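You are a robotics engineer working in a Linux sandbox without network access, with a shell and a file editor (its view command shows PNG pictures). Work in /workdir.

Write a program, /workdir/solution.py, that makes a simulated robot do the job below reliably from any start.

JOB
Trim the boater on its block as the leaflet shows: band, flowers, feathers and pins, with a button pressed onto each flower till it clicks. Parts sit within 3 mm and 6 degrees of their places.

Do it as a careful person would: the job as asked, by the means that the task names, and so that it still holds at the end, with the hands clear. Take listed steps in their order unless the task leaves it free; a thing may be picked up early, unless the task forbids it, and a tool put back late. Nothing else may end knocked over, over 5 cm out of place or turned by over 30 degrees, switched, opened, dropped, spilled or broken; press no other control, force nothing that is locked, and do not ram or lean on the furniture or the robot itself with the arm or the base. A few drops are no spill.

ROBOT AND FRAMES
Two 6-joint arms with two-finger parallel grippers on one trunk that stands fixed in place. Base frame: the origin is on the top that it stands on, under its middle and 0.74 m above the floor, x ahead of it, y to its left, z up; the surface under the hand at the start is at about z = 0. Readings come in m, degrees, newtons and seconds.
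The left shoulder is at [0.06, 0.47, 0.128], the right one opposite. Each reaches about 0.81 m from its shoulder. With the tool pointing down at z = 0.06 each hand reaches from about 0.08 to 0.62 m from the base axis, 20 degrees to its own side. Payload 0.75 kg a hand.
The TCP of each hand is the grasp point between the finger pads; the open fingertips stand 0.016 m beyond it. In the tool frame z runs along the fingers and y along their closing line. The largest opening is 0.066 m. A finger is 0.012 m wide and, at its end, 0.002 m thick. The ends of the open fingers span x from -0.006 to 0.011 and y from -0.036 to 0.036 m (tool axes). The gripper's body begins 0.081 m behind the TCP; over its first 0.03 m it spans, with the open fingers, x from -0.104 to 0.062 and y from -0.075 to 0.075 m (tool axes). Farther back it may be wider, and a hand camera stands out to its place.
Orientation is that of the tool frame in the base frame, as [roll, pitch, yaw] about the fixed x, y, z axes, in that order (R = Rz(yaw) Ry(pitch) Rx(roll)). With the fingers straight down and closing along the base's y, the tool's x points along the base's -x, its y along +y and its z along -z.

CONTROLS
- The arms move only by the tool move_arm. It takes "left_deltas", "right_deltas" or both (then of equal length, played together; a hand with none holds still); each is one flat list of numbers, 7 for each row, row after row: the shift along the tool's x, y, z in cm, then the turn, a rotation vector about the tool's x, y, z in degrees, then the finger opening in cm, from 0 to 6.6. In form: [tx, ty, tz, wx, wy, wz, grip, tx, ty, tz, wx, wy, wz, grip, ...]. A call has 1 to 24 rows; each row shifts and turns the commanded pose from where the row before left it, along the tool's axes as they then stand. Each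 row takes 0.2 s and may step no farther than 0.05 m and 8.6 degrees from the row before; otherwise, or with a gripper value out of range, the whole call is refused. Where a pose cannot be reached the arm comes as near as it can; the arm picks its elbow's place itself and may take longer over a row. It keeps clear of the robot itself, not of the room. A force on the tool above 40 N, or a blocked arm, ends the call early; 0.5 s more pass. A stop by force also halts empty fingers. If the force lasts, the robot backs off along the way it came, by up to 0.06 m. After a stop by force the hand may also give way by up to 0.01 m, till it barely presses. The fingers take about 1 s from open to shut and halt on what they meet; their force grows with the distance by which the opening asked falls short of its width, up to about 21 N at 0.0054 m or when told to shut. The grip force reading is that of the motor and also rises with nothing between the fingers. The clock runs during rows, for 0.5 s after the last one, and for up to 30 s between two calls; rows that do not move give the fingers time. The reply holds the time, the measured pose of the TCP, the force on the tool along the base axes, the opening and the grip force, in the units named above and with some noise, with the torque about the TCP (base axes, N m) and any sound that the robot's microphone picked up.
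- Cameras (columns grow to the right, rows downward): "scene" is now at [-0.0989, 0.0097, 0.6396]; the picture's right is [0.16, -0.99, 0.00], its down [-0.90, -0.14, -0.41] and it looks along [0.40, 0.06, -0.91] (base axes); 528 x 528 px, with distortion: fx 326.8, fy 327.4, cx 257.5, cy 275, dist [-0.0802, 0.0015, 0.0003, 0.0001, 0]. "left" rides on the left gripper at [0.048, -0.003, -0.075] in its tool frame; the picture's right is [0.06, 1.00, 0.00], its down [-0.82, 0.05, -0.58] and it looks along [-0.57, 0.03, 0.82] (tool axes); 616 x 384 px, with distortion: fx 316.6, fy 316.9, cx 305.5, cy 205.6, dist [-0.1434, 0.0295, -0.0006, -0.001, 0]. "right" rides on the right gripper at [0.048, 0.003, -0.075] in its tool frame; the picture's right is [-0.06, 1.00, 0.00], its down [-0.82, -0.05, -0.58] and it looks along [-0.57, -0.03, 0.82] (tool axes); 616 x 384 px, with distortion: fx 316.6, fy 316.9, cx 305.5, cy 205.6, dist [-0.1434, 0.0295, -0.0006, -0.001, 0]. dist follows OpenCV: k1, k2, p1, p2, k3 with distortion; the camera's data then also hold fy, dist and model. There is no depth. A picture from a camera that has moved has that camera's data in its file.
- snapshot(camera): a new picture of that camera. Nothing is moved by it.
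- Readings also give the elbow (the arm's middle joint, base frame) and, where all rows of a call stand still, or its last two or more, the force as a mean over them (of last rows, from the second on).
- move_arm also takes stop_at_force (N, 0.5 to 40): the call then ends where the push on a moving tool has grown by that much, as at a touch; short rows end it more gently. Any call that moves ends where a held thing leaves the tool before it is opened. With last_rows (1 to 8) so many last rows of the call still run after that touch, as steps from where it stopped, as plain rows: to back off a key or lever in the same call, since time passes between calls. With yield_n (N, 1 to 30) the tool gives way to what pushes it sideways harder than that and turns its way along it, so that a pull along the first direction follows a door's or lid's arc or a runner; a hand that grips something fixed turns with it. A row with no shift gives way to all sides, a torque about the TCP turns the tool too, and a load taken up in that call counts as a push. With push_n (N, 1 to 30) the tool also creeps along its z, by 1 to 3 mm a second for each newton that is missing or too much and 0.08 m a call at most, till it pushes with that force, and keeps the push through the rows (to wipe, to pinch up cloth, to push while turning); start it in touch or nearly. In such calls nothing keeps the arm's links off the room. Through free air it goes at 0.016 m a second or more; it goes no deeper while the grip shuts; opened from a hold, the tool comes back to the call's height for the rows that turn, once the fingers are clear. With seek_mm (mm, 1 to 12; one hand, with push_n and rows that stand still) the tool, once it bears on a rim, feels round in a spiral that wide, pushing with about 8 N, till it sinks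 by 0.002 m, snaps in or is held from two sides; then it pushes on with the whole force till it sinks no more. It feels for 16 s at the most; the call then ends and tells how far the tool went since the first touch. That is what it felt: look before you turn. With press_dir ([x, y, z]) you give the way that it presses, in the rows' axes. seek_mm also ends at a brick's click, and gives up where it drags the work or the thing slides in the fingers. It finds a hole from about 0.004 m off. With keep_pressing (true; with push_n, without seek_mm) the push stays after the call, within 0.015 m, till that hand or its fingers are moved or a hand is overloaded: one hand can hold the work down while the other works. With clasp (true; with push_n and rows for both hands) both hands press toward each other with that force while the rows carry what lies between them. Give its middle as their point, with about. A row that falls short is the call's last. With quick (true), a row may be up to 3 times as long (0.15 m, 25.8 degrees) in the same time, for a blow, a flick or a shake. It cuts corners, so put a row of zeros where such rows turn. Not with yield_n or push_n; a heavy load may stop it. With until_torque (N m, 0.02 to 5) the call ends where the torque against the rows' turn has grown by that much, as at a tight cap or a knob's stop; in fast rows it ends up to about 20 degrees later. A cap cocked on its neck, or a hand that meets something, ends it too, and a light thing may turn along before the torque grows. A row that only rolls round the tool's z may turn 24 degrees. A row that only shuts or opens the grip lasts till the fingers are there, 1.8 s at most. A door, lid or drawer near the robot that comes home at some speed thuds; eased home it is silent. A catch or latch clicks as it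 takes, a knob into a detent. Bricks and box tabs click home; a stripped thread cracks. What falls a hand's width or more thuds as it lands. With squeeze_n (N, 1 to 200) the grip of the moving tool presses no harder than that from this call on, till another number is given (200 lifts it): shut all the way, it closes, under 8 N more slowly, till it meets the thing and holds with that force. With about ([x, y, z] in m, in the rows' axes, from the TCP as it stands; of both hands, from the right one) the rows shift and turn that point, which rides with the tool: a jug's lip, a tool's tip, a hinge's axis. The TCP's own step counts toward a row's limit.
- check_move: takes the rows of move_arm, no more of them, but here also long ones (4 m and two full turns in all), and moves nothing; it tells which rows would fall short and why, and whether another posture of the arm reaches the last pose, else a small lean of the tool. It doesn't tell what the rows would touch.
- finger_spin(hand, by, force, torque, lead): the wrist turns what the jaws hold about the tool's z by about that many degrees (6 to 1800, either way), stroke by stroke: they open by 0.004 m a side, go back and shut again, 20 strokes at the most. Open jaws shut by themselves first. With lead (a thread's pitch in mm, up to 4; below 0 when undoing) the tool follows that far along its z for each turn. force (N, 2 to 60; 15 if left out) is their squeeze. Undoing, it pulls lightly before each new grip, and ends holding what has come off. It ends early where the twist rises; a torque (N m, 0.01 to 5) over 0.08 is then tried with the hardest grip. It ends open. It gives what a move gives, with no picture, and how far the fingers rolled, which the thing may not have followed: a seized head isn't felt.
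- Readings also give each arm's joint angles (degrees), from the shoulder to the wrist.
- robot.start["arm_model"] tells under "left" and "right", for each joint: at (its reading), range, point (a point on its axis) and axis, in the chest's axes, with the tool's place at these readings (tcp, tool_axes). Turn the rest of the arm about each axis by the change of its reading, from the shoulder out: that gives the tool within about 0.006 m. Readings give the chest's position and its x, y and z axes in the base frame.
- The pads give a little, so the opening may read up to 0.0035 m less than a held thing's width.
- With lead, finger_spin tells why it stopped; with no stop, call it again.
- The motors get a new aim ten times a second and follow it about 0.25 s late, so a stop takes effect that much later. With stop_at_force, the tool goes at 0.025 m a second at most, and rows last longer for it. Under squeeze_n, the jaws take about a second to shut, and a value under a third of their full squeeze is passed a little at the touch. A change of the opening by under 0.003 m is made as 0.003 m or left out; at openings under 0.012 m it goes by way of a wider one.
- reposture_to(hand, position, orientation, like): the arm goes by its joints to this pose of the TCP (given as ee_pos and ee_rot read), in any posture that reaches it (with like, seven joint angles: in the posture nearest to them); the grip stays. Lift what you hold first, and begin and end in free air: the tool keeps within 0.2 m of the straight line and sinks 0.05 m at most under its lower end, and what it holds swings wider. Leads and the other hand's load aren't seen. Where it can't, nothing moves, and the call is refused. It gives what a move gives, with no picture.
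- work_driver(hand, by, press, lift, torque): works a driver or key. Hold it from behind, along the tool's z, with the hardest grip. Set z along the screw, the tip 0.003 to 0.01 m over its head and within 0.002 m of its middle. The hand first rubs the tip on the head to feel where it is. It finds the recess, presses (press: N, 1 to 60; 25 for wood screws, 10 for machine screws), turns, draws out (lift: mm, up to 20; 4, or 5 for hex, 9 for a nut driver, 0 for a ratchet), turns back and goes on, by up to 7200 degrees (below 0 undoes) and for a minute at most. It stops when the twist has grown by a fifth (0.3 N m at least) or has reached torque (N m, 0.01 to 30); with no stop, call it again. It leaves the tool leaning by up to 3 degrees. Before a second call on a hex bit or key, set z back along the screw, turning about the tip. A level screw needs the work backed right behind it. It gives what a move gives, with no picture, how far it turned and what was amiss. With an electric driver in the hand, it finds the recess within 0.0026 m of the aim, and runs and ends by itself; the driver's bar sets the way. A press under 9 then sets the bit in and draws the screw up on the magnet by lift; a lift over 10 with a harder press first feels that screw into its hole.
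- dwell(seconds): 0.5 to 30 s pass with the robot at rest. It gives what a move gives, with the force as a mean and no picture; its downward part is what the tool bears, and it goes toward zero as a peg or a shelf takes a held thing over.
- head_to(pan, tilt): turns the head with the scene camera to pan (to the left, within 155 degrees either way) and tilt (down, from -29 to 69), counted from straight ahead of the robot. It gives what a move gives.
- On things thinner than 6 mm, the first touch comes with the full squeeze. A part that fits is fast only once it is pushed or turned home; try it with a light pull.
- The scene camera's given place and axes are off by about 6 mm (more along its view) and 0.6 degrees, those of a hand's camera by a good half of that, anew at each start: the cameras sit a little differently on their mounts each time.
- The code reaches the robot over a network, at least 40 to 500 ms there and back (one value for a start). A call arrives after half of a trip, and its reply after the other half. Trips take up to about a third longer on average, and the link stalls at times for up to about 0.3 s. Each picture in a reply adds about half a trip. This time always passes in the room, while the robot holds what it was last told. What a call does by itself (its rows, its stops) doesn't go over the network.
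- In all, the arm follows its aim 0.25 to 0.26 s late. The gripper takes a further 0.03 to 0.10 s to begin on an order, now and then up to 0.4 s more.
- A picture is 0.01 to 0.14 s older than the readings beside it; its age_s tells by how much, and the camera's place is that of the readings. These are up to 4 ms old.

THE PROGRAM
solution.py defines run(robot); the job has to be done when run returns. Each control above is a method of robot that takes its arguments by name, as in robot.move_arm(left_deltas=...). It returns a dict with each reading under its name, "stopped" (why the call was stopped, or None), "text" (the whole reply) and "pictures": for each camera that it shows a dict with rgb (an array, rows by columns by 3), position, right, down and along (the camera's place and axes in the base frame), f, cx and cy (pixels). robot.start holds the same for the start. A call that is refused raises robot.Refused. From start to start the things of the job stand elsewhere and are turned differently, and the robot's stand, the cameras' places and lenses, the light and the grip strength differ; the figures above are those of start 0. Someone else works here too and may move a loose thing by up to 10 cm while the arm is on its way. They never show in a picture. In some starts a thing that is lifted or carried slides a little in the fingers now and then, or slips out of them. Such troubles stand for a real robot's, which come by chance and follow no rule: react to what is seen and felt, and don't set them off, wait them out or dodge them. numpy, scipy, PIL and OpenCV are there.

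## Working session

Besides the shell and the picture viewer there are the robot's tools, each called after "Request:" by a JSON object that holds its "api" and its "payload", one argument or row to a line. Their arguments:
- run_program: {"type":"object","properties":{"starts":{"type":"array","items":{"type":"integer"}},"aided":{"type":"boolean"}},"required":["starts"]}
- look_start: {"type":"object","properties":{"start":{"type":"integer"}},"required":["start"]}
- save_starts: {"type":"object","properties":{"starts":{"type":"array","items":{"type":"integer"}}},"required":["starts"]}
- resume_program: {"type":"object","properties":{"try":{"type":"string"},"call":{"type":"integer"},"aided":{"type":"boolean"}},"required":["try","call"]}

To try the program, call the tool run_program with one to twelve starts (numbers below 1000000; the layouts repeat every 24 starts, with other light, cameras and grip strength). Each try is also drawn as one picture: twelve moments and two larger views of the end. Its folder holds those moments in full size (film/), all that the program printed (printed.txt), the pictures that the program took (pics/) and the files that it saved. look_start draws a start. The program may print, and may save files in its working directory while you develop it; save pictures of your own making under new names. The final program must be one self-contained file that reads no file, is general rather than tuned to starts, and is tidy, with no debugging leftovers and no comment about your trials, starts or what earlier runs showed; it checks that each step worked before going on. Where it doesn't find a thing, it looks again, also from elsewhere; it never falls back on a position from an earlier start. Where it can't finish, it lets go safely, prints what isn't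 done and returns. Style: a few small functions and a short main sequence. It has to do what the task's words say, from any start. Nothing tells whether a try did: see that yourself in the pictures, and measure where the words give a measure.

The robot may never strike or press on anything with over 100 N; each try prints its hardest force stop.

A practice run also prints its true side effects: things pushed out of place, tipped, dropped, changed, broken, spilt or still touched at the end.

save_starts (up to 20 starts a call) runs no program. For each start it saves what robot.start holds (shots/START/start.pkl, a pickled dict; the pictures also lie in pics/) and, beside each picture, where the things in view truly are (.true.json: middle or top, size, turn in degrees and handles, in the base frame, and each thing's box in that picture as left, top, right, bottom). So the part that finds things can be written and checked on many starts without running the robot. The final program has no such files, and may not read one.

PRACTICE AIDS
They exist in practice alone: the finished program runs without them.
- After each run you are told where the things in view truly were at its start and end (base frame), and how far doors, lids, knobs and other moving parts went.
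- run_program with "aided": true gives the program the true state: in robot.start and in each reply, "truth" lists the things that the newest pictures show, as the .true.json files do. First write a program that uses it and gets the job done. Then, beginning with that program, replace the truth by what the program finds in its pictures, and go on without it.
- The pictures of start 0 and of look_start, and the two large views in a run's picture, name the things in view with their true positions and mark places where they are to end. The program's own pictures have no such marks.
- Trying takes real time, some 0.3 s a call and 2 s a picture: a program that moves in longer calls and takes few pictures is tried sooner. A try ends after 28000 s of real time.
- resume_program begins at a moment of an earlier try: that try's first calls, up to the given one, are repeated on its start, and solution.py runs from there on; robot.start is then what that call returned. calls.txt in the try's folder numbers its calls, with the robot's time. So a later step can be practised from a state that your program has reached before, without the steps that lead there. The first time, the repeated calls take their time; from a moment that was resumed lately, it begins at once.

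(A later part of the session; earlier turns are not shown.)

Request:
{"api": "run_program", "payload": {
  "starts": [49,52,57,62],
  "aided": true
}}

```text
start 49: the program ran to its end; ended at 346 s after 138 calls; force stops 1, the hardest at 63 N; side effects: none; picture: runs/020_start49/film.png
truly, at the start (base frame, m): navy hat band middle [0.148, 0.227, 0.013], turned 2.0 degrees; green feather middle [0.37, 0.34, 0.07], turned -89.0 degrees; pearl hat pin middle [0.369, 0.24, 0.038], turned -89.0 degrees; purple feather middle [0.37, 0.29, 0.07], turned -89.0 degrees; pearl hat pin middle [0.37, 0.19, 0.038], turned -89.0 degrees; red felt flower middle [0.105, -0.049, 0.006], turned -14.0 degrees; yellow felt flower middle [0.055, -0.249, 0.006], turned 1.0 degrees; pink felt flower middle [0.393, -0.163, 0.006], turned -178.0 degrees; blue felt flower middle [0.3, -0.285, 0.006], turned -97.0 degrees; gilt press button middle [0.301, -0.21, 0.007], turned 34.0 degrees; gilt press button middle [0.239, -0.276, 0.007], turned -28.0 degrees; gilt press button middle [0.206, -0.223, 0.007], turned 82.0 degrees; gilt press button middle [0.046, -0.162, 0.007], turned 157.0 degrees; plain boater middle [0.292, -0.03, 0.055], turned -90.0 degrees; leaflet middle [0.532, -0.215, 0.133], turned -90.0 degrees; feather holder middle [0.369, 0.265, 0.014], turned -89.0 degrees
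truly, at the end (base frame, m): navy hat band middle [0.292, -0.033, 0.038], turned -90.0 degrees; green feather middle [0.37, 0.34, 0.07], turned -89.0 degrees; pearl hat pin middle [0.369, 0.24, 0.038], turned -89.0 degrees; purple feather middle [0.37, 0.29, 0.07], turned -89.0 degrees; pearl hat pin middle [0.37, 0.19, 0.038], turned -89.0 degrees; red felt flower middle [0.105, -0.049, 0.006], turned -14.0 degrees; yellow felt flower middle [0.055, -0.249, 0.006], turned 1.0 degrees; pink felt flower middle [0.393, -0.163, 0.006], turned -178.0 degrees; blue felt flower middle [0.3, -0.285, 0.006], turned -97.0 degrees; gilt press button middle [0.301, -0.21, 0.007], turned 34.0 degrees; gilt press button middle [0.239, -0.276, 0.007], turned -28.0 degrees; gilt press button middle [0.206, -0.223, 0.007], turned 82.0 degrees; gilt press button middle [0.046, -0.162, 0.007], turned 157.0 degrees; long brim piece middle [0.29, -0.52, 0.012], turned 0.0 degrees; short brim piece middle [0.29, -0.44, 0.012], turned 90.0 degrees; short brim piece middle [0.29, -0.6, 0.012], turned 90.0 degrees
[26] the left arm was stopped: stopped in row 2 (left hand): the force on the tool passed its limit at 63 N (the readings are from after the stop); the commanded pose is now the measured one; trying again
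[73] the left arm was stopped: stopped in row 19 (left hand): the held thing left the tool; the commanded pose is now the measured one; trying again
[79] the band is not where it was; trying again
[84] the band is not where it was; trying again
[110] the band is not where it was; trying again
[136] the band is not where it was; trying again
[137] Not done: band, first pin, second pin, green feather, purple feather
[138] hat yaw 0 | bba 0,0,0 y0 t0 | rfl -126,-107,-24 y16 t0 BAD | yfl -141,-253,-24 y-29 t0 BAD | pfl 197,-99,-24 y-28 t0 BAD | bfl 69,-167,-24 y-7 t0 BAD | rbu 8,-334,-37 y0 t0 BAD | ybu -150,-166,-37 y0 t0 BAD | pbu 105,-146,-37 y0 t0 BAD | bbu -25,-105,-37 y0 t0 BAD | fpi 58,175,-23 y0 t0 BAD | spi 97,125,-23 y0 t0 BAD | gfe 97,464,-22 y-89 t0 BAD | pfe 59,414,-22 y-89 t0 BAD
[138] calls 138 pictures 43 time 345.5 cpu 62

start 52: the program ran to its end; ended at 534 s after 190 calls; force stops 0; side effects: none; picture: runs/020_start52/film.png
truly, at the start (base frame, m): navy hat band middle [0.267, 0.457, 0.013], turned -96.0 degrees; green feather middle [0.432, 0.48, 0.07], turned -97.0 degrees; pearl hat pin middle [0.419, 0.38, 0.038], turned -97.0 degrees; purple feather middle [0.426, 0.43, 0.07], turned -97.0 degrees; pearl hat pin middle [0.413, 0.331, 0.038], turned -97.0 degrees; red felt flower middle [0.244, -0.065, 0.006], turned -100.0 degrees; yellow felt flower middle [0.45, -0.211, 0.006], turned 55.0 degrees; pink felt flower middle [0.152, 0.139, 0.006], turned -103.0 degrees; blue felt flower middle [0.345, -0.08, 0.006], turned 159.0 degrees; gilt press button middle [0.417, -0.134, 0.007], turned 50.0 degrees; gilt press button middle [0.466, -0.035, 0.007], turned 17.0 degrees; gilt press button middle [0.342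, -0.167, 0.007], turned 67.0 degrees; gilt press button middle [0.283, -0.165, 0.007], turned -9.0 degrees; plain boater middle [0.342, 0.12, 0.055], turned -90.0 degrees; leaflet middle [0.599, -0.107, 0.133], turned -88.0 degrees; short brim piece middle [0.34, -0.29, 0.012], turned 90.0 degrees
truly, at the end (base frame, m): navy hat band middle [0.342, 0.116, 0.038], turned -91.0 degrees; green feather middle [0.432, 0.48, 0.07], turned -97.0 degrees; pearl hat pin middle [0.419, 0.38, 0.038], turned -97.0 degrees; purple feather middle [0.426, 0.43, 0.07], turned -97.0 degrees; pearl hat pin middle [0.413, 0.331, 0.038], turned -97.0 degrees; red felt flower middle [0.244, -0.065, 0.006], turned -100.0 degrees; yellow felt flower middle [0.45, -0.211, 0.006], turned 55.0 degrees; pink felt flower middle [0.152, 0.139, 0.006], turned -103.0 degrees; blue felt flower middle [0.345, -0.08, 0.006], turned 159.0 degrees; gilt press button middle [0.342, -0.167, 0.007], turned 67.0 degrees; gilt press button middle [0.283, -0.165, 0.007], turned -9.0 degrees; long brim piece middle [0.34, -0.53, 0.012], turned 0.0 degrees; short brim piece middle [0.34, -0.45, 0.012], turned 90.0 degrees; long brim piece middle [0.34, -0.37, 0.012], turned 0.0 degrees; feather holder middle [0.422, 0.405, 0.014], turned -97.0 degrees; short brim piece middle [0.34, -0.29, 0.012], turned 90.0 degrees
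[67] the left arm was stopped: stopped in row 16 (left hand): the held thing left the tool; the commanded pose is now the measured one; trying again
[75] the band is not where it was; trying again
[104] the band is not where it was; trying again
[132] the band is not where it was; trying again
[160] the band is not where it was; trying again
[188] the band is not where it was; trying again
[189] Not done: band, first pin, second pin, green feather, purple feather
[190] hat yaw 0 | bba -1,-0,0 y-1 t0 | rfl -38,-273,-24 y-10 t0 BAD | yfl 203,-365,-24 y25 t0 BAD | pfl -95,53,-24 y-13 t0 BAD | bfl 63,-112,-24 y9 t0 BAD | rbu 184,-243,-37 y0 t0 BAD | ybu 95,-321,-37 y0 t0 BAD | pbu 170,-220,-37 y0 t0 BAD | bbu 1,-197,-37 y0 t0 BAD | fpi 57,165,-23 y0 t0 BAD | spi 89,116,-23 y0 t0 BAD | gfe 108,454,-22 y-97 t0 BAD | pfe 64,404,-22 y-97 t0 BAD
[190] calls 190 pictures 60 time 533.7 cpu 100

start 57: the program ran to its end; ended at 509 s after 243 calls; force stops 1, the hardest at 54 N; side effects: none; picture: runs/020_start57/film.png
truly, at the start (base frame, m): navy hat band middle [0.197, 0.276, 0.013], turned 138.0 degrees; green feather middle [0.375, 0.366, 0.07], turned -69.0 degrees; pearl hat pin middle [0.41, 0.272, 0.038], turned -69.0 degrees; purple feather middle [0.393, 0.319, 0.07], turned -69.0 degrees; pearl hat pin middle [0.428, 0.226, 0.038], turned -69.0 degrees; red felt flower middle [0.214, -0.352, 0.006], turned 145.0 degrees; yellow felt flower middle [0.386, -0.289, 0.006], turned -163.0 degrees; pink felt flower middle [0.299, -0.239, 0.006], turned 135.0 degrees; blue felt flower middle [0.248, -0.15, 0.006], turned -70.0 degrees; gilt press button middle [0.421, -0.349, 0.007], turned 7.0 degrees; gilt press button middle [0.1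, -0.175, 0.007], turned -59.0 degrees; gilt press button middle [0.129, -0.335, 0.007], turned 10.0 degrees; gilt press button middle [0.285, -0.354, 0.007], turned 25.0 degrees; plain boater middle [0.342, -0.03, 0.055], turned -90.0 degrees; leaflet middle [0.584, -0.182, 0.133], turned -90.0 degrees; short brim piece middle [0.34, -0.44, 0.012], turned 90.0 degrees
truly, at the end (base frame, m): navy hat band middle [0.342, -0.036, 0.038], turned -90.0 degrees; green feather middle [0.375, 0.366, 0.07], turned -69.0 degrees; pearl hat pin middle [0.41, 0.272, 0.038], turned -69.0 degrees; purple feather middle [0.393, 0.319, 0.07], turned -69.0 degrees; pearl hat pin middle [0.428, 0.226, 0.038], turned -69.0 degrees; red felt flower middle [0.214, -0.352, 0.006], turned 145.0 degrees; yellow felt flower middle [0.386, -0.289, 0.006], turned -163.0 degrees; pink felt flower middle [0.299, -0.239, 0.006], turned 135.0 degrees; blue felt flower middle [0.248, -0.15, 0.006], turned -70.0 degrees; gilt press button middle [0.421, -0.349, 0.007], turned 7.0 degrees; gilt press button middle [0.1, -0.175, 0.007], turned -59.0 degrees; gilt press button middle [0.129, -0.335, 0.007], turned 10.0 degrees; gilt press button middle [0.285, -0.354, 0.007], turned 25.0 degrees; long brim piece middle [0.34, -0.52, 0.012], turned 0.0 degrees; short brim piece middle [0.34, -0.44, 0.012], turned 90.0 degrees; short brim piece middle [0.34, -0.6, 0.012], turned 90.0 degrees
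[105] the left arm was stopped: stopped in row 3 (left hand): the force on the tool passed its limit at 54 N (the readings are from after the stop); the commanded pose is now the measured one; trying again
[168] the left arm was stopped: stopped in row 3 (left hand): the held thing left the tool; the commanded pose is now the measured one; trying again
[175] the band is not where it was; trying again
[199] the band is not where it was; trying again
[220] the band is not where it was; trying again
[241] the band is not where it was; trying again
[242] Not done: band, first pin, second pin, green feather, purple feather
[243] hat yaw -1 | bba 0,-2,0 y1 t0 | rfl -69,-410,-24 y-4 t0 BAD | yfl 139,-294,-24 y-12 t0 BAD | pfl 53,-175,-24 y-14 t0 BAD | bfl -32,-32,-24 y21 t0 BAD | rbu -154,-393,-37 y0 t0 BAD | ybu 174,-354,-37 y0 t0 BAD | pbu 39,-290,-37 y0 t0 BAD | bbu -180,-57,-37 y0 t0 BAD | fpi 47,208,-23 y0 t0 BAD | spi 103,162,-23 y0 t0 BAD | gfe 54,491,-22 y-68 t0 BAD | pfe 34,444,-22 y-68 t0 BAD
[243] calls 243 pictures 63 time 508.2 cpu 78

start 62: the program ran to its end; ended at 156 s after 70 calls; force stops 0; side effects: none; picture: runs/020_start62/film.png
truly, at the start (base frame, m): navy hat band middle [0.206, 0.282, 0.013], turned -21.0 degrees; green feather middle [0.38, 0.431, 0.07], turned -72.0 degrees; pearl hat pin middle [0.409, 0.335, 0.038], turned -72.0 degrees; purple feather middle [0.395, 0.383, 0.07], turned -72.0 degrees; pearl hat pin middle [0.425, 0.288, 0.038], turned -72.0 degrees; red felt flower middle [0.156, -0.123, 0.006], turned 66.0 degrees; yellow felt flower middle [0.196, -0.299, 0.006], turned 30.0 degrees; pink felt flower middle [0.309, -0.203, 0.006], turned 117.0 degrees; blue felt flower middle [0.307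, -0.313, 0.006], turned 110.0 degrees; gilt press button middle [0.393, -0.152, 0.007], turned 35.0 degrees; gilt press button middle [0.384, -0.25, 0.007], turned 62.0 degrees; gilt press button middle [0.226, -0.196, 0.007], turned -20.0 degrees; gilt press button middle [0.401, -0.205, 0.007], turned -169.0 degrees; plain boater middle [0.342, 0.02, 0.055], turned -90.0 degrees; leaflet middle [0.59, -0.183, 0.133], turned -91.0 degrees; feather holder middle [0.402, 0.359, 0.014], turned -72.0 degrees
truly, at the end (base frame, m): navy hat band middle [0.206, 0.282, 0.013], turned -21.0 degrees; green feather middle [0.38, 0.431, 0.07], turned -72.0 degrees; pearl hat pin middle [0.409, 0.335, 0.038], turned -72.0 degrees; purple feather middle [0.395, 0.383, 0.07], turned -72.0 degrees; pearl hat pin middle [0.425, 0.288, 0.038], turned -72.0 degrees; red felt flower middle [0.156, -0.123, 0.006], turned 66.0 degrees; yellow felt flower middle [0.196, -0.299, 0.006], turned 30.0 degrees; pink felt flower middle [0.309, -0.203, 0.006], turned 117.0 degrees; blue felt flower middle [0.307, -0.313, 0.006], turned 110.0 degrees; gilt press button middle [0.393, -0.152, 0.007], turned 35.0 degrees; gilt press button middle [0.384, -0.25, 0.007], turned 62.0 degrees; gilt press button middle [0.226, -0.196, 0.007], turned -20.0 degrees; gilt press button middle [0.401, -0.205, 0.007], turned -169.0 degrees; long brim piece middle [0.34, -0.47, 0.012], turned 0.0 degrees; short brim piece middle [0.34, -0.55, 0.012], turned 90.0 degrees; short brim piece middle [0.34, -0.39, 0.012], turned 90.0 degrees
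[31] the fingers missed the band; trying again
[42] the fingers missed the band; trying again
[43] the left arm did not get there; trying again
[55] the fingers missed the band; trying again
[56] the left arm did not get there; trying again
[68] the fingers missed the band; trying again
[69] Not done: band, first pin, second pin, green feather, purple feather
[70] hat yaw 0 | bba -136,266,-25 y69 t0 BAD | rfl -125,-231,-24 y-24 t0 BAD | yfl -50,-353,-24 y0 t0 BAD | pfl 63,-189,-24 y27 t0 BAD | bfl 26,-245,-24 y20 t0 BAD | rbu 112,-260,-37 y0 t0 BAD | ybu -20,-250,-37 y0 t0 BAD | pbu 155,-191,-37 y0 t0 BAD | bbu 103,-182,-37 y0 t0 BAD | fpi 48,220,-23 y0 t0 BAD | spi 102,173,-23 y0 t0 BAD | gfe 57,505,-22 y-72 t0 BAD | pfe 34,457,-22 y-72 t0 BAD
[70] calls 70 pictures 17 time 155.2 cpu 15
```

```bash
cd /workdir; for s in 49 52; do echo == $s; grep -v survey runs/020_start$s/log.txt | cut -c1-190 | head -42; done
```

```text
== 49
[10] calibrated right ['0.94 0.93', '0.98 1.00', '0.94 1.00'] [ 0.1 -0.5  0.7  0.2  0.9  2.4  5.2 -3.8 -0.8 -4.1  1.6 -0.9 -0.4 -0.  -0. ]
[18] calibrated left ['1.00 1.00', '0.97 1.00', '0.95 1.00'] [-0.7  0.6 -0.2  2.6  0.9 -2.6  0.  -5.  -1.  -1.8 -2.8  2.8 -0.3  0.6 -0.1]
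[20] GRIP band left 2 2.7
[22]    first l 0.00(0.0) 0.66(2.3) band [142.  222.2   0. ] yaw 7.3 tilt 0.2 TRUE [148. 227.  13.] 2.0 0
[22] GRIP band left 2 2.0
[24]    glance l 0.00(0.0) 0.65(0.5) band [142.3 222.2   0. ] yaw 7.2 tilt 0.2 TRUE [148. 227.  13.] 2.0 0
[26]   !! move_arm stopped in row 2 (left hand): the force on the tool passed its limit at 63 N (the readings are from after the stop); the commanded pose is now the measured one stops so fa
[26] PRINT the left arm was stopped: stopped in row 2 (left hand): the force on the tool passed its limit at 63 N (the readings are from after the stop); the commanded pose is now the measur
[27]   !! move_arm None stops so far: 1, the hardest at 63 N
[27] GRIP band left 2 3.6
[28]   !! move_arm None stops so far: 1, the hardest at 63 N
[29]    first l 0.00(0.0) 0.68(0.4) band [142.4 222.5  -0. ] yaw 7.3 tilt 0.3 TRUE [148. 227.  13.] 2.0 0
[29] GRIP band left 2 3.3
[30]   !! move_arm None stops so far: 1, the hardest at 63 N
[31]    glance l 0.00(0.0) 0.63(0.5) band [142.3 222.8  -0. ] yaw 7.4 tilt 0.3 TRUE [148. 227.  13.] 2.0 0
[32]   !! move_arm None stops so far: 1, the hardest at 63 N
[33]   !! move_arm None stops so far: 1, the hardest at 63 N
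[34]   !! move_arm None stops so far: 1, the hardest at 63 N
[35]   !! move_arm None stops so far: 1, the hardest at 63 N
[36]   !! move_arm None stops so far: 1, the hardest at 63 N
[36]    descend left -0.3 [ 0.7  0.2  0.3  0.2 -0.4 -0.2] [-0.4, -1.8, 1.4]
[37]   !! move_arm None stops so far: 1, the hardest at 63 N
[37]  closed 48.0 [ 0.1  0.6 -0.4  0.2  0.5  0.3]
[38]   !! move_arm None stops so far: 1, the hardest at 63 N
[39]   !! move_arm None stops so far: 1, the hardest at 63 N
[40]    glance l 0.00(0.0) 0.44(0.0) band [142.6 224.8  70.8] yaw 6.9 tilt 0.7 TRUE [148. 225.  84.] 4.0 0
[41]   !! move_arm None stops so far: 1, the hardest at 63 N
[42]   !! move_arm None stops so far: 1, the hardest at 63 N
[43]   !! move_arm None stops so far: 1, the hardest at 63 N
[44]    glance l 0.99(0.9) 0.71(5.2) band [284.6 -33.1 122. ] yaw -92.9 tilt 0.9 TRUE [287. -32. 136.] -93.0 1
[45]   !! move_arm None stops so far: 1, the hardest at 63 N
[46]   !! move_arm None stops so far: 1, the hardest at 63 N
[47]   !! move_arm None stops so far: 1, the hardest at 63 N
[48]   !! move_arm None stops so far: 1, the hardest at 63 N
[48]    descend left 1.0 [ 0.3  0.  -0.5  0.1 -0.3 -0.1] [0.4, -0.6, 3.7]
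[49]    glance l 1.00(0.2) 0.72(0.1) band [289.9 -34.1 100. ] yaw -89.9 tilt 0.2 TRUE [293. -33. 114.] -90.0 0
[50]   !! move_arm None stops so far: 1, the hardest at 63 N
[51]   !! move_arm None stops so far: 1, the hardest at 63 N
[51]    descend left -0.2 [-0.3  0.3  0.6  0.1 -0.2  0. ] [1.4, -0.9, 2.9]
[52]   !! move_arm None stops so far: 1, the hardest at 63 N
[53]   !! move_arm None stops so far: 1, the hardest at 63 N
[54]   !! move_arm None stops so far: 1, the hardest at 63 N
== 52
[12] calibrated right ['0.97 0.78', '0.97 0.97', '0.89 1.00'] [ 0.9 -1.   0.5 -2.4  1.3  0.9 -3.4 -4.3 -5.6 -3.7  0.  -4.  -0.3 -0.4 -0.2]
[20] calibrated left ['1.00 0.99', '0.98 1.00', '0.99 0.99'] [-0.6 -0.2  0.4 -0.5  0.5  0.7 -0.7 -3.9 -1.3  2.   3.3  0.9  0.3  0.4 -0.1]
[22] GRIP band left 2 2.4
[24]    first l 0.00(0.0) 0.88(2.0) band [262.2 454.1  -0.1] yaw -97.0 tilt 0.1 TRUE [267. 457.  13.] -96.0 0
[24] GRIP band left 2 1.9
[26]    glance l 0.00(0.0) 0.87(0.3) band [262.4 453.9  -0.1] yaw -96.9 tilt 0.1 TRUE [267. 457.  13.] -96.0 0
[30]    descend left -0.6 [-0.5  0.4  0.6  0.  -0.   0.1] [1.9, 1.3, 2.9]
[31]  closed 48.1 [-0.7 -0.1  1.   0.   0.  -0. ]
[34]    glance l 0.00(0.0) 0.86(0.6) band [261.4 454.9  69.5] yaw -97.4 tilt 1.0 TRUE [266. 458.  83.] -97.0 1
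[38]    glance l 0.97(0.3) 0.70(1.0) band [331.6 111.1 123. ] yaw -91.3 tilt 0.2 TRUE [341. 116. 132.] -90.0 3
[42]    descend left -0.0 [ 0.6  0.4  0.3 -0.1 -0.2 -0. ] [1.4, -1.0, 4.5]
[43]    glance l 0.98(0.2) 0.76(2.8) band [331.1 113.7  97.5] yaw -91.7 tilt 1.7 TRUE [343. 118. 108.] -90.0 3
[45]    descend left -0.9 [-0.5  0.4 -0.3  1.5  0.9 -0.1] [0.5, -0.1, 3.4]
[53]    descend left 1.3 [-0.8  0.2 -2.7  1.2  0.9  0.1] [1.1, -1.7, 2.6]
[54]    glance l 0.96(0.9) 0.93(6.7) band [331.1 108.3  53.5] yaw -91.6 tilt 2.6 TRUE [342. 114.  63.] -90.0 0
[59]    descend left 0.9 [ 0.1  0.2  1.3  2.  -1.2 -0.2] [-2.3, -0.3, 1.1]
[60]    glance l 1.00(0.7) 0.89(2.6) band [332.4 110.9  34.7] yaw -89.1 tilt 3.5 TRUE [343. 117.  43.] -88.0 1
[65]    descend left -0.6 [ 0.3  0.2  4.5  1.2 -2.3 -0.1] [1.3, -3.2, 6.9]
[66]    glance l 0.98(0.4) 0.90(6.0) band [331.4 111.2  30.4] yaw -89.7 tilt 3.7 TRUE [342. 117.  38.] -89.0 0
[67]   !! move_arm stopped in row 16 (left hand): the held thing left the tool; the commanded pose is now the measured one stopped in row 16 (left hand): the held thing left the tool; the co
[67] PRINT the left arm was stopped: stopped in row 16 (left hand): the held thing left the tool; the commanded pose is now the measured one; trying again
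[73] GRIP band right 2 14.1
[75] PRINT the band is not where it was; trying again
[101] GRIP band right 2 13.7
[104] PRINT the band is not where it was; trying again
[129] GRIP band right 4 8.9
[132] PRINT the band is not where it was; trying again
[157] GRIP band right 6 17.8
[160] PRINT the band is not where it was; trying again
[185] GRIP band right 6 15.9
[188] PRINT the band is not where it was; trying again
[189] PRINT Not done: band, first pin, second pin, green feather, purple feather
[190] PRINT hat yaw 0 | bba -1,-0,0 y-1 t0 | rfl -38,-273,-24 y-10 t0 BAD | yfl 203,-365,-24 y25 t0 BAD | pfl -95,53,-24 y-13 t0 BAD | bfl 63,-112,-24 y9 t0 BAD | rbu 184,-243,-37 y0 t0 BAD 
[190] PRINT calls 190 pictures 60 time 533.7 cpu 100
```

```bash
cd /workdir; for s in 57 62; do echo == $s; grep -v survey runs/020_start$s/log.txt | cut -c1-190 | head -$([ $s = 57 ] && echo 66 || echo 22); done
```

```text
== 57
[11] calibrated right ['1.00 0.93', '0.99 0.99', '0.97 0.97'] [ 1.6 -0.2  0.1 -0.6 -1.5  0.7  3.9  0.7 -2.   1.3 -0.3 -0.9 -0.1  0.2  0.2]
[19] calibrated left ['0.98 0.99', '0.98 0.99', '0.99 0.99'] [-0.  -0.2  0.3  2.2  0.6 -2.5 -5.  -0.1 -2.5 -1.5 -3.  -0.8  0.1  0.4  0.1]
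[21] GRIP band left 3 9.3
[23]    first l 1.00(2.0) 0.85(2.3) band [193.  276.6  -0.1] yaw 138.8 tilt 0.0 TRUE [197. 276.  13.] 138.0 0
[23] GRIP band left 3 8.9
[25]    glance l 1.00(0.4) 0.98(0.3) band [193.  276.5  -0.1] yaw 138.9 tilt 0.0 TRUE [197. 276.  13.] 138.0 0
[29]    descend left 0.6 [-0.1 -0.2 -0.7  0.  -0.  -0.2] [0.4, -1.2, 2.6]
[30]  closed 48.0 [ 0.8 -0.2 -0.  -0.1 -0.2 -0.1]
[33]    glance l 1.00(0.5) 0.98(0.3) band [194.9 275.1  68.3] yaw 138.4 tilt 1.0 TRUE [199. 275.  81.] 138.0 1
[33]  relay [125. 132.   0.]
[35]    glance l 1.00(0.8) 0.96(0.1) band [127.1 131.6  34.4] yaw -179.7 tilt 0.5 TRUE [127. 129.  47.] 179.0 1
[42]    descend left -0.7 [ 0.1 -0.2  0.5  0.1 -0.1 -0.1] [1.0, 0.2, 3.5]
[43]    glance l 1.00(0.3) 0.92(0.7) band [124.8 131.8  -0. ] yaw 180.0 tilt 0.5 TRUE [125. 130.  13.] 179.0 0
[47]    glance l 0.95(0.7) 0.83(0.5) band [124.8 132.1  -0.2] yaw -179.8 tilt 0.2 TRUE [125. 130.  13.] 179.0 0
[47]  let go  hat [342. -30.  55.] -90.0 0 band [125. 130.  13.] 179.0 0
[47] GRIP band left 2 2.7
[50]    first l 0.96(0.8) 0.98(0.6) band [124.2 132.1  -0.2] yaw -179.8 tilt 0.1 TRUE [125. 130.  13.] 179.0 0
[50] GRIP band left 2 1.9
[52]    glance l 1.00(0.2) 0.87(0.3) band [124.2 132.1  -0.2] yaw -179.8 tilt 0.1 TRUE [125. 130.  13.] 179.0 0
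[58]    descend left -0.4 [-0.3  0.6  0.4 -0.4 -0.2  0. ] [-0.9, 0.8, 0.3]
[59]  closed 48.0 [-0.3 -0.  -0.1 -0.4  0.2  0. ]
[62]    glance l 0.98(0.1) 0.71(0.7) band [126.1 126.8  70.9] yaw 179.8 tilt 0.9 TRUE [127. 125.  84.] 179.0 1
[66]    glance l 0.98(0.8) 0.72(0.2) band [339.  -23.2 122.7] yaw -89.0 tilt 0.4 TRUE [342. -33. 136.] -90.0 1
[70]    descend left -0.6 [ 0.5  0.1  0.5  0.   0.  -0.1] [1.3, -2.3, 2.6]
[71]    glance l 0.98(0.2) 0.71(0.1) band [339.7 -23.3  98.5] yaw -88.9 tilt 0.1 TRUE [342. -33. 112.] -90.0 0
[75]    descend left 0.7 [ 0.3  0.6 -0.5 -0.2 -0.1  0. ] [-1.6, 2.8, 0.7]
[83]    descend left 1.8 [ 0.2  0.2 -1.7  0.  -0.  -0.1] [0.6, -0.9, 3.4]
[84]    glance l 0.96(0.4) 0.93(4.5) band [340.2 -25.1  53.5] yaw -88.8 tilt 2.8 TRUE [343. -33.  62.] -90.0 0
[90]    descend left -0.5 [ 0.3 -0.4  4.8 -0.3 -2.6 -0.1] [-2.4, 1.2, 0.9]
[91]    glance l 0.95(1.5) 0.92(3.3) band [339.2 -24.6  33.6] yaw -89.1 tilt 4.6 TRUE [342. -32.  42.] -90.0 1
[97]    descend left -0.6 [ 0.4 -0.4  8.  -1.  -4.5 -0.2] [2.8, -3.0, 6.5]
[98]    glance l 1.00(1.3) 0.93(5.6) band [339.8 -26.1  30.2] yaw -89.2 tilt 3.8 TRUE [342. -33.  38.] -90.0 0
[100]    glance l 0.22(0.0) 0.60(6.9) band [337.1 -19.9  87.1] yaw -89.2 tilt 2.7 TRUE [342. -37.  70.] -89.0 13
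[100]    descend left -11.9 [ 3.2 -2.1  7.6  0.8  2.7  0.1] [3.9, -7.2, -18.0]
[101]    glance l 0.23(0.0) 0.59(2.1) band [336.9 -19.1  85.2] yaw -89.2 tilt 4.1 TRUE [342. -37.  70.] -89.0 13
[101]    descend left -6.8 [ 3.5 -2.1  0.2  0.8  4.1  0.1] [3.9, -7.2, -18.0]
[105]   !! move_arm stopped in row 3 (left hand): the force on the tool passed its limit at 54 N (the readings are from after the stop); the commanded pose is now the measured one stops so f
[105] PRINT the left arm was stopped: stopped in row 3 (left hand): the force on the tool passed its limit at 54 N (the readings are from after the stop); the commanded pose is now the measu
[106]   !! move_arm None stops so far: 1, the hardest at 54 N
[107]   !! move_arm None stops so far: 1, the hardest at 54 N
[108]   !! move_arm None stops so far: 1, the hardest at 54 N
[109]    glance l 0.98(0.7) 0.51(11.7) band [339.2 -28.3 109.9] yaw -89.2 tilt 4.2 TRUE [342. -46. 118.] -90.0 2
[110]   !! move_arm None stops so far: 1, the hardest at 54 N
[111]   !! move_arm None stops so far: 1, the hardest at 54 N
[111]    descend left 0.2 [-2.2 -1.  -8.8 -0.6  5.2  0.4] [0.8, -2.6, 1.1]
[112]    glance l 0.98(0.1) 0.79(7.7) band [338.5 -29.5  94.4] yaw -90.1 tilt 3.8 TRUE [341. -41. 107.] -91.0 3
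[113]   !! move_arm None stops so far: 1, the hardest at 54 N
[114]   !! move_arm None stops so far: 1, the hardest at 54 N
[114]    descend left -4.0 [ 0.   0.2  3.6  0.2  0.2 -0.3] [7.2, -10.1, -0.3]
[115]   !! move_arm None stops so far: 1, the hardest at 54 N
[116]   !! move_arm None stops so far: 1, the hardest at 54 N
[117]   !! move_arm None stops so far: 1, the hardest at 54 N
[118]   !! move_arm None stops so far: 1, the hardest at 54 N
[119]   !! move_arm None stops so far: 1, the hardest at 54 N
[120]   !! move_arm None stops so far: 1, the hardest at 54 N
[121]   !! move_arm None stops so far: 1, the hardest at 54 N
[122]   !! move_arm None stops so far: 1, the hardest at 54 N
[123]   !! move_arm None stops so far: 1, the hardest at 54 N
[124]   !! move_arm None stops so far: 1, the hardest at 54 N
[124]    descend left 1.1 [-0.7  0.6 -0.8 -0.2 -0.1  0.1] [1.6, -2.1, 1.7]
[125]    glance l 1.00(0.2) 0.86(3.2) band [340.4 -26.9  50.7] yaw -89.8 tilt 2.3 TRUE [343. -36.  60.] -91.0 0
[126]   !! move_arm None stops so far: 1, the hardest at 54 N
[127]   !! move_arm None stops so far: 1, the hardest at 54 N
[128]   !! move_arm None stops so far: 1, the hardest at 54 N
[129]   !! move_arm None stops so far: 1, the hardest at 54 N
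[129]    descend left 1.2 [ 1.2  0.   1.3  0.2 -1.4 -0.1] [1.2, -0.9, 1.0]
== 62
[11] calibrated right ['0.94 0.95', '1.00 1.00', '0.93 0.99'] [ 0.2 -0.   0.5 -1.5  2.  -0.2 -2.3 -1.8 -0.5  0.6 -2.  -3.  -0.1  0.   0.1]
[18] calibrated left ['0.99 0.97', '0.99 1.00', '1.00 1.00'] [-1.9 -0.4  0.5  3.2 -1.5 -1.9 -4.4 -2.9 -1.8  0.9  3.1 -3.4  0.2  0.1  0. ]
[20] GRIP band left 2 3.0
[22]    first l 0.46(0.0) 0.88(3.4) band [198.1 281.7  -0. ] yaw -21.5 tilt 0.0 TRUE [206. 282.  13.] -21.0 0
[22] GRIP band left 2 2.5
[24]    glance l 0.24(0.0) 0.83(0.4) band [198.1 281.6  -0. ] yaw -21.6 tilt 0.0 TRUE [206. 282.  13.] -21.0 0
[27]    descend left 52.0 [ -0.5  -4.3 -52.    0.5  -1.5   1. ] [0.1, 0.0, -4.2]
[31] PRINT the fingers missed the band; trying again
[31] GRIP band left 2 3.2
[33]    first l 0.59(2.3) 0.87(0.1) band [197.4 280.6  -0. ] yaw -21.6 tilt 0.0 TRUE [206. 282.  13.] -21.0 0
[33] GRIP band left 2 3.9
[35]    glance l 0.19(0.0) 0.83(0.2) band [197.4 280.6  -0. ] yaw -21.6 tilt 0.1 TRUE [206. 282.  13.] -21.0 0
[38]    descend left 54.7 [ 10.3   8.4 -54.6  -2.1   1.6  -0.3] [0.7, -0.1, -5.9]
[42] PRINT the fingers missed the band; trying again
[42] GRIP band left 2 4.5
[43] PRINT the left arm did not get there; trying again
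[44] GRIP band left 2 3.3
[46]    first l 0.47(0.0) 0.84(0.6) band [197.4 280.5  -0.1] yaw -21.7 tilt 0.0 TRUE [206. 282.  13.] -21.0 0
[46] GRIP band left 2 4.5
[48]    glance l 0.21(0.0) 0.84(0.2) band [197.3 280.4  -0.1] yaw -21.7 tilt 0.0 TRUE [206. 282.  13.] -21.0 0
[51]    descend left 58.4 [  7.1   7.3 -58.3  -1.8   1.7  -0.2] [-0.6, -0.9, -5.8]
[55] PRINT the fingers missed the band; trying again
```

```bash
cd /workdir && ls && wc -l src/*.py && cat src/a_geom.py src/b_vision.py
```

```text
dev
pics
runs
shots
solution.py
src
start0
  105 src/a_geom.py
  212 src/b_vision.py
  142 src/c_shapes.py
  325 src/d_arm.py
  150 src/e_survey.py
   92 src/f_parts.py
  134 src/g_plan.py
  328 src/h_work.py
 1488 total
"""Trim a boater as its leaflet shows: band, flowers, press buttons, pins, feathers.

Lengths are in millimetres, angles in degrees, poses are 4 x 4 matrices. The arms' readings
are some degrees off, so every picture is used to refine one joint estimate of the arms' errors
and of the parts' poses, by laying the parts' known outlines on the edges in the picture.
"""
from collections import namedtuple

import cv2
import numpy as np
from scipy.spatial import ConvexHull
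from scipy.spatial.transform import Rotation

norm = np.linalg.norm
inv = np.linalg.inv


# ---------------------------------------------------------------- geometry

def shift(x=0.0, y=0.0, z=0.0):
    T = np.eye(4)
    T[:3, 3] = x, y, z
    return T


def turn(axis, degrees):
    """Rotation about 'x', 'y' or 'z'; an array of angles gives a stack of poses."""
    i, j = {'x': (1, 2), 'y': (2, 0), 'z': (0, 1)}[axis]
    a = np.radians(degrees)
    T = np.tile(np.eye(4), np.shape(a) + (1, 1))
    T[..., i, i] = T[..., j, j] = np.cos(a)
    T[..., j, i], T[..., i, j] = np.sin(a), -np.sin(a)
    return T


def from_step(step):
    """Pose from a shift and a rotation vector."""
    T = shift(*step[:3])
    T[:3, :3] = cv2.Rodrigues(np.radians(step[3:]).astype(float))[0]
    return T


def to_step(T):
    return np.r_[T[:3, 3], Rotation.from_matrix(T[:3, :3]).as_rotvec(degrees=True)]


def apply(T, points):
    return np.asarray(points) @ np.swapaxes(T[..., :3, :3], -1, -2) + T[..., None, :3, 3]


def place(T):
    return T[..., :3, 3]


def heading(T):
    return np.degrees(np.arctan2(T[1, 0], T[0, 0]))


def wrap(angle, period=360):
    return (angle + period / 2) % period - period / 2


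def hand_pose(point, yaw, tilt=0.0, roll=0.0):
    """Fingers down, then swung by tilt toward yaw; at roll 0 the camera trails behind them."""
    return shift(*point) @ turn('z', yaw) @ turn('y', 180 - tilt) @ turn('z', roll)


# ---------------------------------------------------------------- kinematics

SIDE = {'left': 1, 'right': -1}
JOINT_RANGE = np.array([[-170, 170], [-100, 66], [18, 172], [-170, 170], [12, 122], [-170, 170]])
UPPER_ARM, FOREARM, HAND = np.hypot(59.5, 300), 300.0, 200.0


def shoulder(side):
    return shift(60, 470 * SIDE[side], 128)


def links(side, q):
    """Poses of elbow and tool for one set of joint angles or a stack of them."""
    q = np.asarray(q).T
    elbow = (shoulder(side) @ turn('z', q[0]) @ turn('y', q[1]) @ shift(59.5, 0, 300)
             @ turn('y', q[2] - 90))
    wrist = elbow @ shift(FOREARM) @ turn('x', q[3]) @ turn('y', q[4]) @ turn('x', q[5])
    return elbow, wrist @ shift(HAND) @ turn('y', 90)


def joints(side, T):
    """Joint angles for one tool pose or a stack; out of reach they are those of the stretched arm."""
    w = place(T) - HAND * T[..., :3, 2] - place(shoulder(side))
    d, a, b = norm(w, axis=-1), UPPER_ARM, FOREARM
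    at_shoulder, at_elbow = np.degrees(np.arccos(np.clip(
        [(a * a + d * d - b * b) / (2 * a * d), (a * a + b * b - d * d) / (2 * a * b)], -1, 1)))
    waist = np.degrees(np.arctan2(w[..., 1], w[..., 0]))
    lift = 78.78 - np.degrees(np.arcsin(w[..., 2] / d)) - at_shoulder
    bend = 191.22 - at_elbow
    M = np.moveaxis(turn('y', 90 - lift - bend) @ turn('z', -waist) @ T @ turn('y', -90), (-2, -1), (0, 1))
    wrist = np.arctan2([M[1, 0], np.hypot(M[1, 0], M[2, 0]), M[0, 1]], [-M[2, 0], M[0, 0], M[0, 2]])
    return np.stack([waist, lift, bend, *np.degrees(wrist)], -1)


def joint_margin(q):
    return np.minimum(q - JOINT_RANGE[:, 0], JOINT_RANGE[:, 1] - q).min(-1)


# ---------------------------------------------------------------- estimation

class Belief:
    """A joint Gaussian over named blocks of small corrections."""

    def __init__(self):
        self.mean, self.cov, self.slots = np.zeros(0), np.zeros((0, 0)), {}

    def __getitem__(self, name):
        return self.mean[self.slots[name]]

    def fade(self, name, sigma, keep=0.0):
        """Add a block, or let it drift: it keeps that share and tends to a spread of sigma."""
        if name not in self.slots:
            self.slots[name] = np.arange(len(sigma)) + len(self.mean)
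            self.mean, self.cov = np.pad(self.mean, (0, len(sigma))), np.pad(self.cov, (0, len(sigma)))
        k = self.slots[name]
        self.mean[k] *= keep
        self.cov[k] *= keep
        self.cov[:, k] *= keep
        self.cov[k, k] += np.square(sigma) * (1 - keep * keep)

    def loosen(self, name, sigma):
        k = self.slots[name]
        self.cov[k, k] += np.square(sigma)

    def slope(self, pose):
        """pose() and its derivative by every correction, as steps in its own frame."""
        T, J = pose(), np.zeros((6, len(self.mean)))
        back = inv(T)
        for k in range(len(self.mean)):
            self.mean[k] += 1e-3
            D = back @ pose()
            self.mean[k] -= 1e-3
            J[:, k] = np.r_[place(D), np.degrees([D[2, 1], D[0, 2], D[1, 0]])] / 1e-3
        return T, J


class View:
    """A picture, with a function that gives its camera's believed pose."""

    def __init__(self, camera, picture, pose, covers=()):
        self.camera = camera
        self.rgb, self.pose, self.covers = picture['rgb'].astype(np.float32), pose, covers
        self.focus = np.array([picture['f'], picture.get('fy', picture['f'])])
        self.middle = np.array([picture['cx'], picture['cy']])
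        self.dist = np.array(picture.get('dist', np.zeros(5)), float)
        self.size = np.array(self.rgb.shape[1::-1])

    def pixels(self, points):
        """Pixels of points that are given in the camera's frame."""
        xy = np.clip(points[..., :2] / np.maximum(points[..., 2:], 1), -1.6, 1.6)
        k1, k2, p1, p2 = self.dist[:4]
        r2 = (xy * xy).sum(-1, keepdims=True)
        xy = xy * (1 + k1 * r2 + k2 * r2 * r2 + 2 * (xy @ [p2, p1])[..., None]) + r2 * [p2, p1]
        return xy * self.focus + self.middle

    def project(self, points):
        return self.pixels(apply(inv(self.pose()), points))

    def on_plane(self, pixels, height):
        """The points at that height which show at these pixels."""
        xy = (np.reshape(pixels, (-1, 1, 2)) - self.middle) / self.focus
        xy = cv2.undistortPoints(xy, np.eye(3), self.dist)[:, 0]
        T = self.pose()
        rays = np.c_[xy, np.ones(len(xy))] @ T[:3, :3].T
        return place(T) + rays * (height - T[2, 3]) / np.minimum(rays[:, 2:], -1e-3)

    def colours(self, pixels):
        p = pixels.astype(np.float32)
        return cv2.remap(self.rgb, p[..., 0], p[..., 1], cv2.INTER_LINEAR, borderMode=cv2.BORDER_REPLICATE)


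# A shape is a list of layers, the foremost first. A layer is the union of convex pieces (point
# clouds) or, if it is a hole, what they have in common. tint is the colour direction in which
# its inside outshines its outside, or ANY, or HIDES for a layer that only covers those behind.
Layer = namedtuple('Layer', 'tint pieces hole', defaults=[False])
Outline = namedtuple('Outline', 'points normals tints layers')
ANY, HIDES = (0, 0, 0), None


def silhouette(piece):
    """Corners of a convex piece's silhouette (camera frame) and its sides' outward normals."""
    piece = piece[piece[:, 2] > 10]
    xy = (piece[:, :2] / piece[:, 2:]).astype(np.float32)
    order = cv2.convexHull(xy, returnPoints=False)[:, 0] if len(xy) > 2 else []
    if len(order) < 3:
        return None
    corners = piece[np.r_[order, order[0]]]
    flat = corners[:, :2] / corners[:, 2:]
    sides = np.diff(flat, axis=0)
    lengths = norm(sides, axis=1) + 1e-12
    return corners, flat, sides[:, ::-1] * [1, -1] / lengths[:, None], lengths


def outside(hull, points):
    """How far points lie outside a silhouette, in focal lengths."""
    _, flat, normals, _ = hull
    return (points[:, :2] / points[:, 2:] @ normals.T - (flat[:-1] * normals).sum(1)).max(1)


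def outline(view, shape, T):
    """Points along the edges of a shape that has the pose T in the camera's frame, as far as
    neither the shape itself nor the view's covers hide them."""
    pixel = 1 / view.focus[0]
    front, found = [h for h in map(silhouette, view.covers) if h], []
    for number, layer in enumerate(shape):
        hulls = [h for h in (silhouette(apply(T, p)) for p in layer.pieces) if h]
        for hull in hulls if layer.tint is not HIDES else ():
            corners, _, normals, lengths = hull
            arc = np.r_[0, np.cumsum(lengths)]
            count = int(np.clip(arc[-1] / (4 * pixel), 10, 3000))
            along = np.interp((np.arange(count) + 0.5) / count * arc[-1], arc, np.arange(len(arc)))
            k = along.astype(int)
            points = corners[k] + (along - k)[:, None] * (corners[k + 1] - corners[k])
            shown = np.flatnonzero((abs(view.pixels(points) - view.size / 2) < view.size / 2 - 4).all(1))
            shown = shown[::1 + len(shown) // 150]
            points, k, seen = points[shown], k[shown], np.full(len(shown), True)
            for other in front:
                seen &= outside(other, points) > 2.5 * pixel
            for other in hulls:
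                if other is not hull:
                    seen &= outside(other, points) * (-1 if layer.hole else 1) > 0.5 * pixel
            found.append((points[seen], normals[k][seen], np.tile(layer.tint, (seen.sum(), 1)),
                          np.full(seen.sum(), number)))
        front += [] if layer.hole else hulls
    return Outline(*map(np.concatenate, zip(*found))) if found else Outline([], [], [], [])


def contrast(inside, beyond, tints):
    """Strength of the edges between these colours, relative to their brightness."""
    step = inside - beyond
    signed = (step * tints).sum(-1)
    strength = np.where(tints.any(-1), signed, norm(step, axis=-1) / np.sqrt(3))
    return strength / (20 + (inside + beyond).mean(-1) / 2)


def edge_offsets(view, edges, reach):
    """Distance along each normal to the best edge within reach pixels, and its strength."""
    steps = np.arange(-reach - 1.5, reach + 1.6, 0.5)
    across = view.pixels(edges.points)[:, None] + steps[:, None] * edges.normals[:, None]
    sideways = edges.normals[:, None, ::-1] * [1, -1]
    profile = sum(view.colours(across + k * sideways) for k in (-1, 0, 1)) / 3
    mean = profile.mean(1, keepdims=True)
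    half = (profile[:, :-4] - profile[:, 4:]) / 2
    strength, steps = contrast(mean + half, mean - half, edges.tints[:, None]), steps[2:-2]
    before, here, after = strength[:, :-2], strength[:, 1:-1], strength[:, 2:]
    peaks = np.where((here >= before) & (here > after), here, 0)
    best = np.arange(len(peaks)), np.argmax(peaks * np.exp(-(steps[1:-1] / reach) ** 2), 1)
    curve = np.minimum(before - 2 * here + after, -1e-9)[best]
    return steps[1:-1][best[1]] + np.clip(0.25 * (before - after)[best] / curve, -0.5, 0.5), peaks[best]


def best_shift(view, edges, spread):
    """The shift in the picture, of that covariance, that puts an outline on the most edges."""
    reach = np.clip(3 * np.sqrt(np.diag(spread)), 2, 60)
    grid = np.stack(np.meshgrid(*(np.arange(-r, r + 1, 1.5) for r in reach)), -1).reshape(-1, 2)
    some = slice(None, None, 1 + len(edges.points) // 90)
    at, out = view.pixels(edges.points[some]) + grid[:, None], 1.5 * edges.normals[some]
    along = out[:, ::-1] * [1, -1]
    score = contrast(view.colours(at - out), view.colours(at + out), edges.tints[some])
    score -= contrast(view.colours(at - along), view.colours(at + along), np.zeros(3))
    score = np.clip(score / 0.25, -0.2, 1).mean(1)
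    return grid[np.argmax(score - 0.006 * (grid @ inv(spread + np.eye(2)) * grid).sum(1))]


def pixel_slopes(view, points, T):
    """Derivatives of the points' pixels by a step of the pose T that carries them."""
    steps = [T @ from_step(1e-2 * unit) @ inv(T) for unit in np.eye(6)]
    return np.stack([view.pixels(apply(S, points)) - view.pixels(points) for S in steps], -1) / 1e-2


def fit(belief, view, shape, pose, least=0.5, hidden=None):
    """Lay a shape, believed at pose(), on the picture and return the share of its outline that
    was found. The belief is updated only if that share is at least `least`."""
    def relative():
        return inv(view.pose()) @ pose()

    prior, share = belief.mean.copy(), 0.0
    for stage, reach in enumerate((None, 10, 10, 7, 5, 3.5, 2.5, 2)):
        T, J = belief.slope(relative) if stage in (0, 3) else (relative(), J)
        edges = outline(view, shape, T)
        if hidden and len(edges.points):
            seen = ~hidden(apply(view.pose(), edges.points), place(view.pose()))
            edges = Outline(*(field[seen] for field in edges))
        if len(edges.points) < 8:
            share = 0.0
            break
        slopes, spread = pixel_slopes(view, edges.points, T), J @ belief.cov @ J.T
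        if reach is None:
            A = slopes.mean(0)
            W, miss = np.eye(2), best_shift(view, edges, A @ spread @ A.T)
        else:
            A = (edges.normals[:, :, None] * slopes).sum(1)
            reach = min(reach, 2 + 3 * np.sqrt((A @ spread * A).sum(1).max()))
            miss, strength = edge_offsets(view, edges, np.ceil(2 * reach) / 2)
            weight = np.clip(strength / 0.1 - 0.3, 0, 1) / (1 + (2 * miss / reach) ** 2) ** 2
            share = np.mean((strength > 0.05) & (abs(miss) < 1.2))
            W = np.diag(weight * min(1, 40 / len(miss)) / 0.4 ** 2)
            for number in set(edges.layers):    # blur makes a whole layer look a little fat or thin
                w = W @ (edges.layers == number)
                W = W - np.outer(w, w) / (w[edges.layers == number].sum() + 1 / 0.3 ** 2)
        gain = belief.cov @ J.T @ inv(np.eye(6) + A.T @ W @ A @ spread) @ A.T @ W
        belief.mean = prior + gain @ (miss + A @ J @ (belief.mean - prior))
    if share < least or not share:
        belief.mean = prior
    else:
        cov = belief.cov - gain @ A @ J @ belief.cov
        belief.cov = (cov + cov.T) / 2
    return share
```

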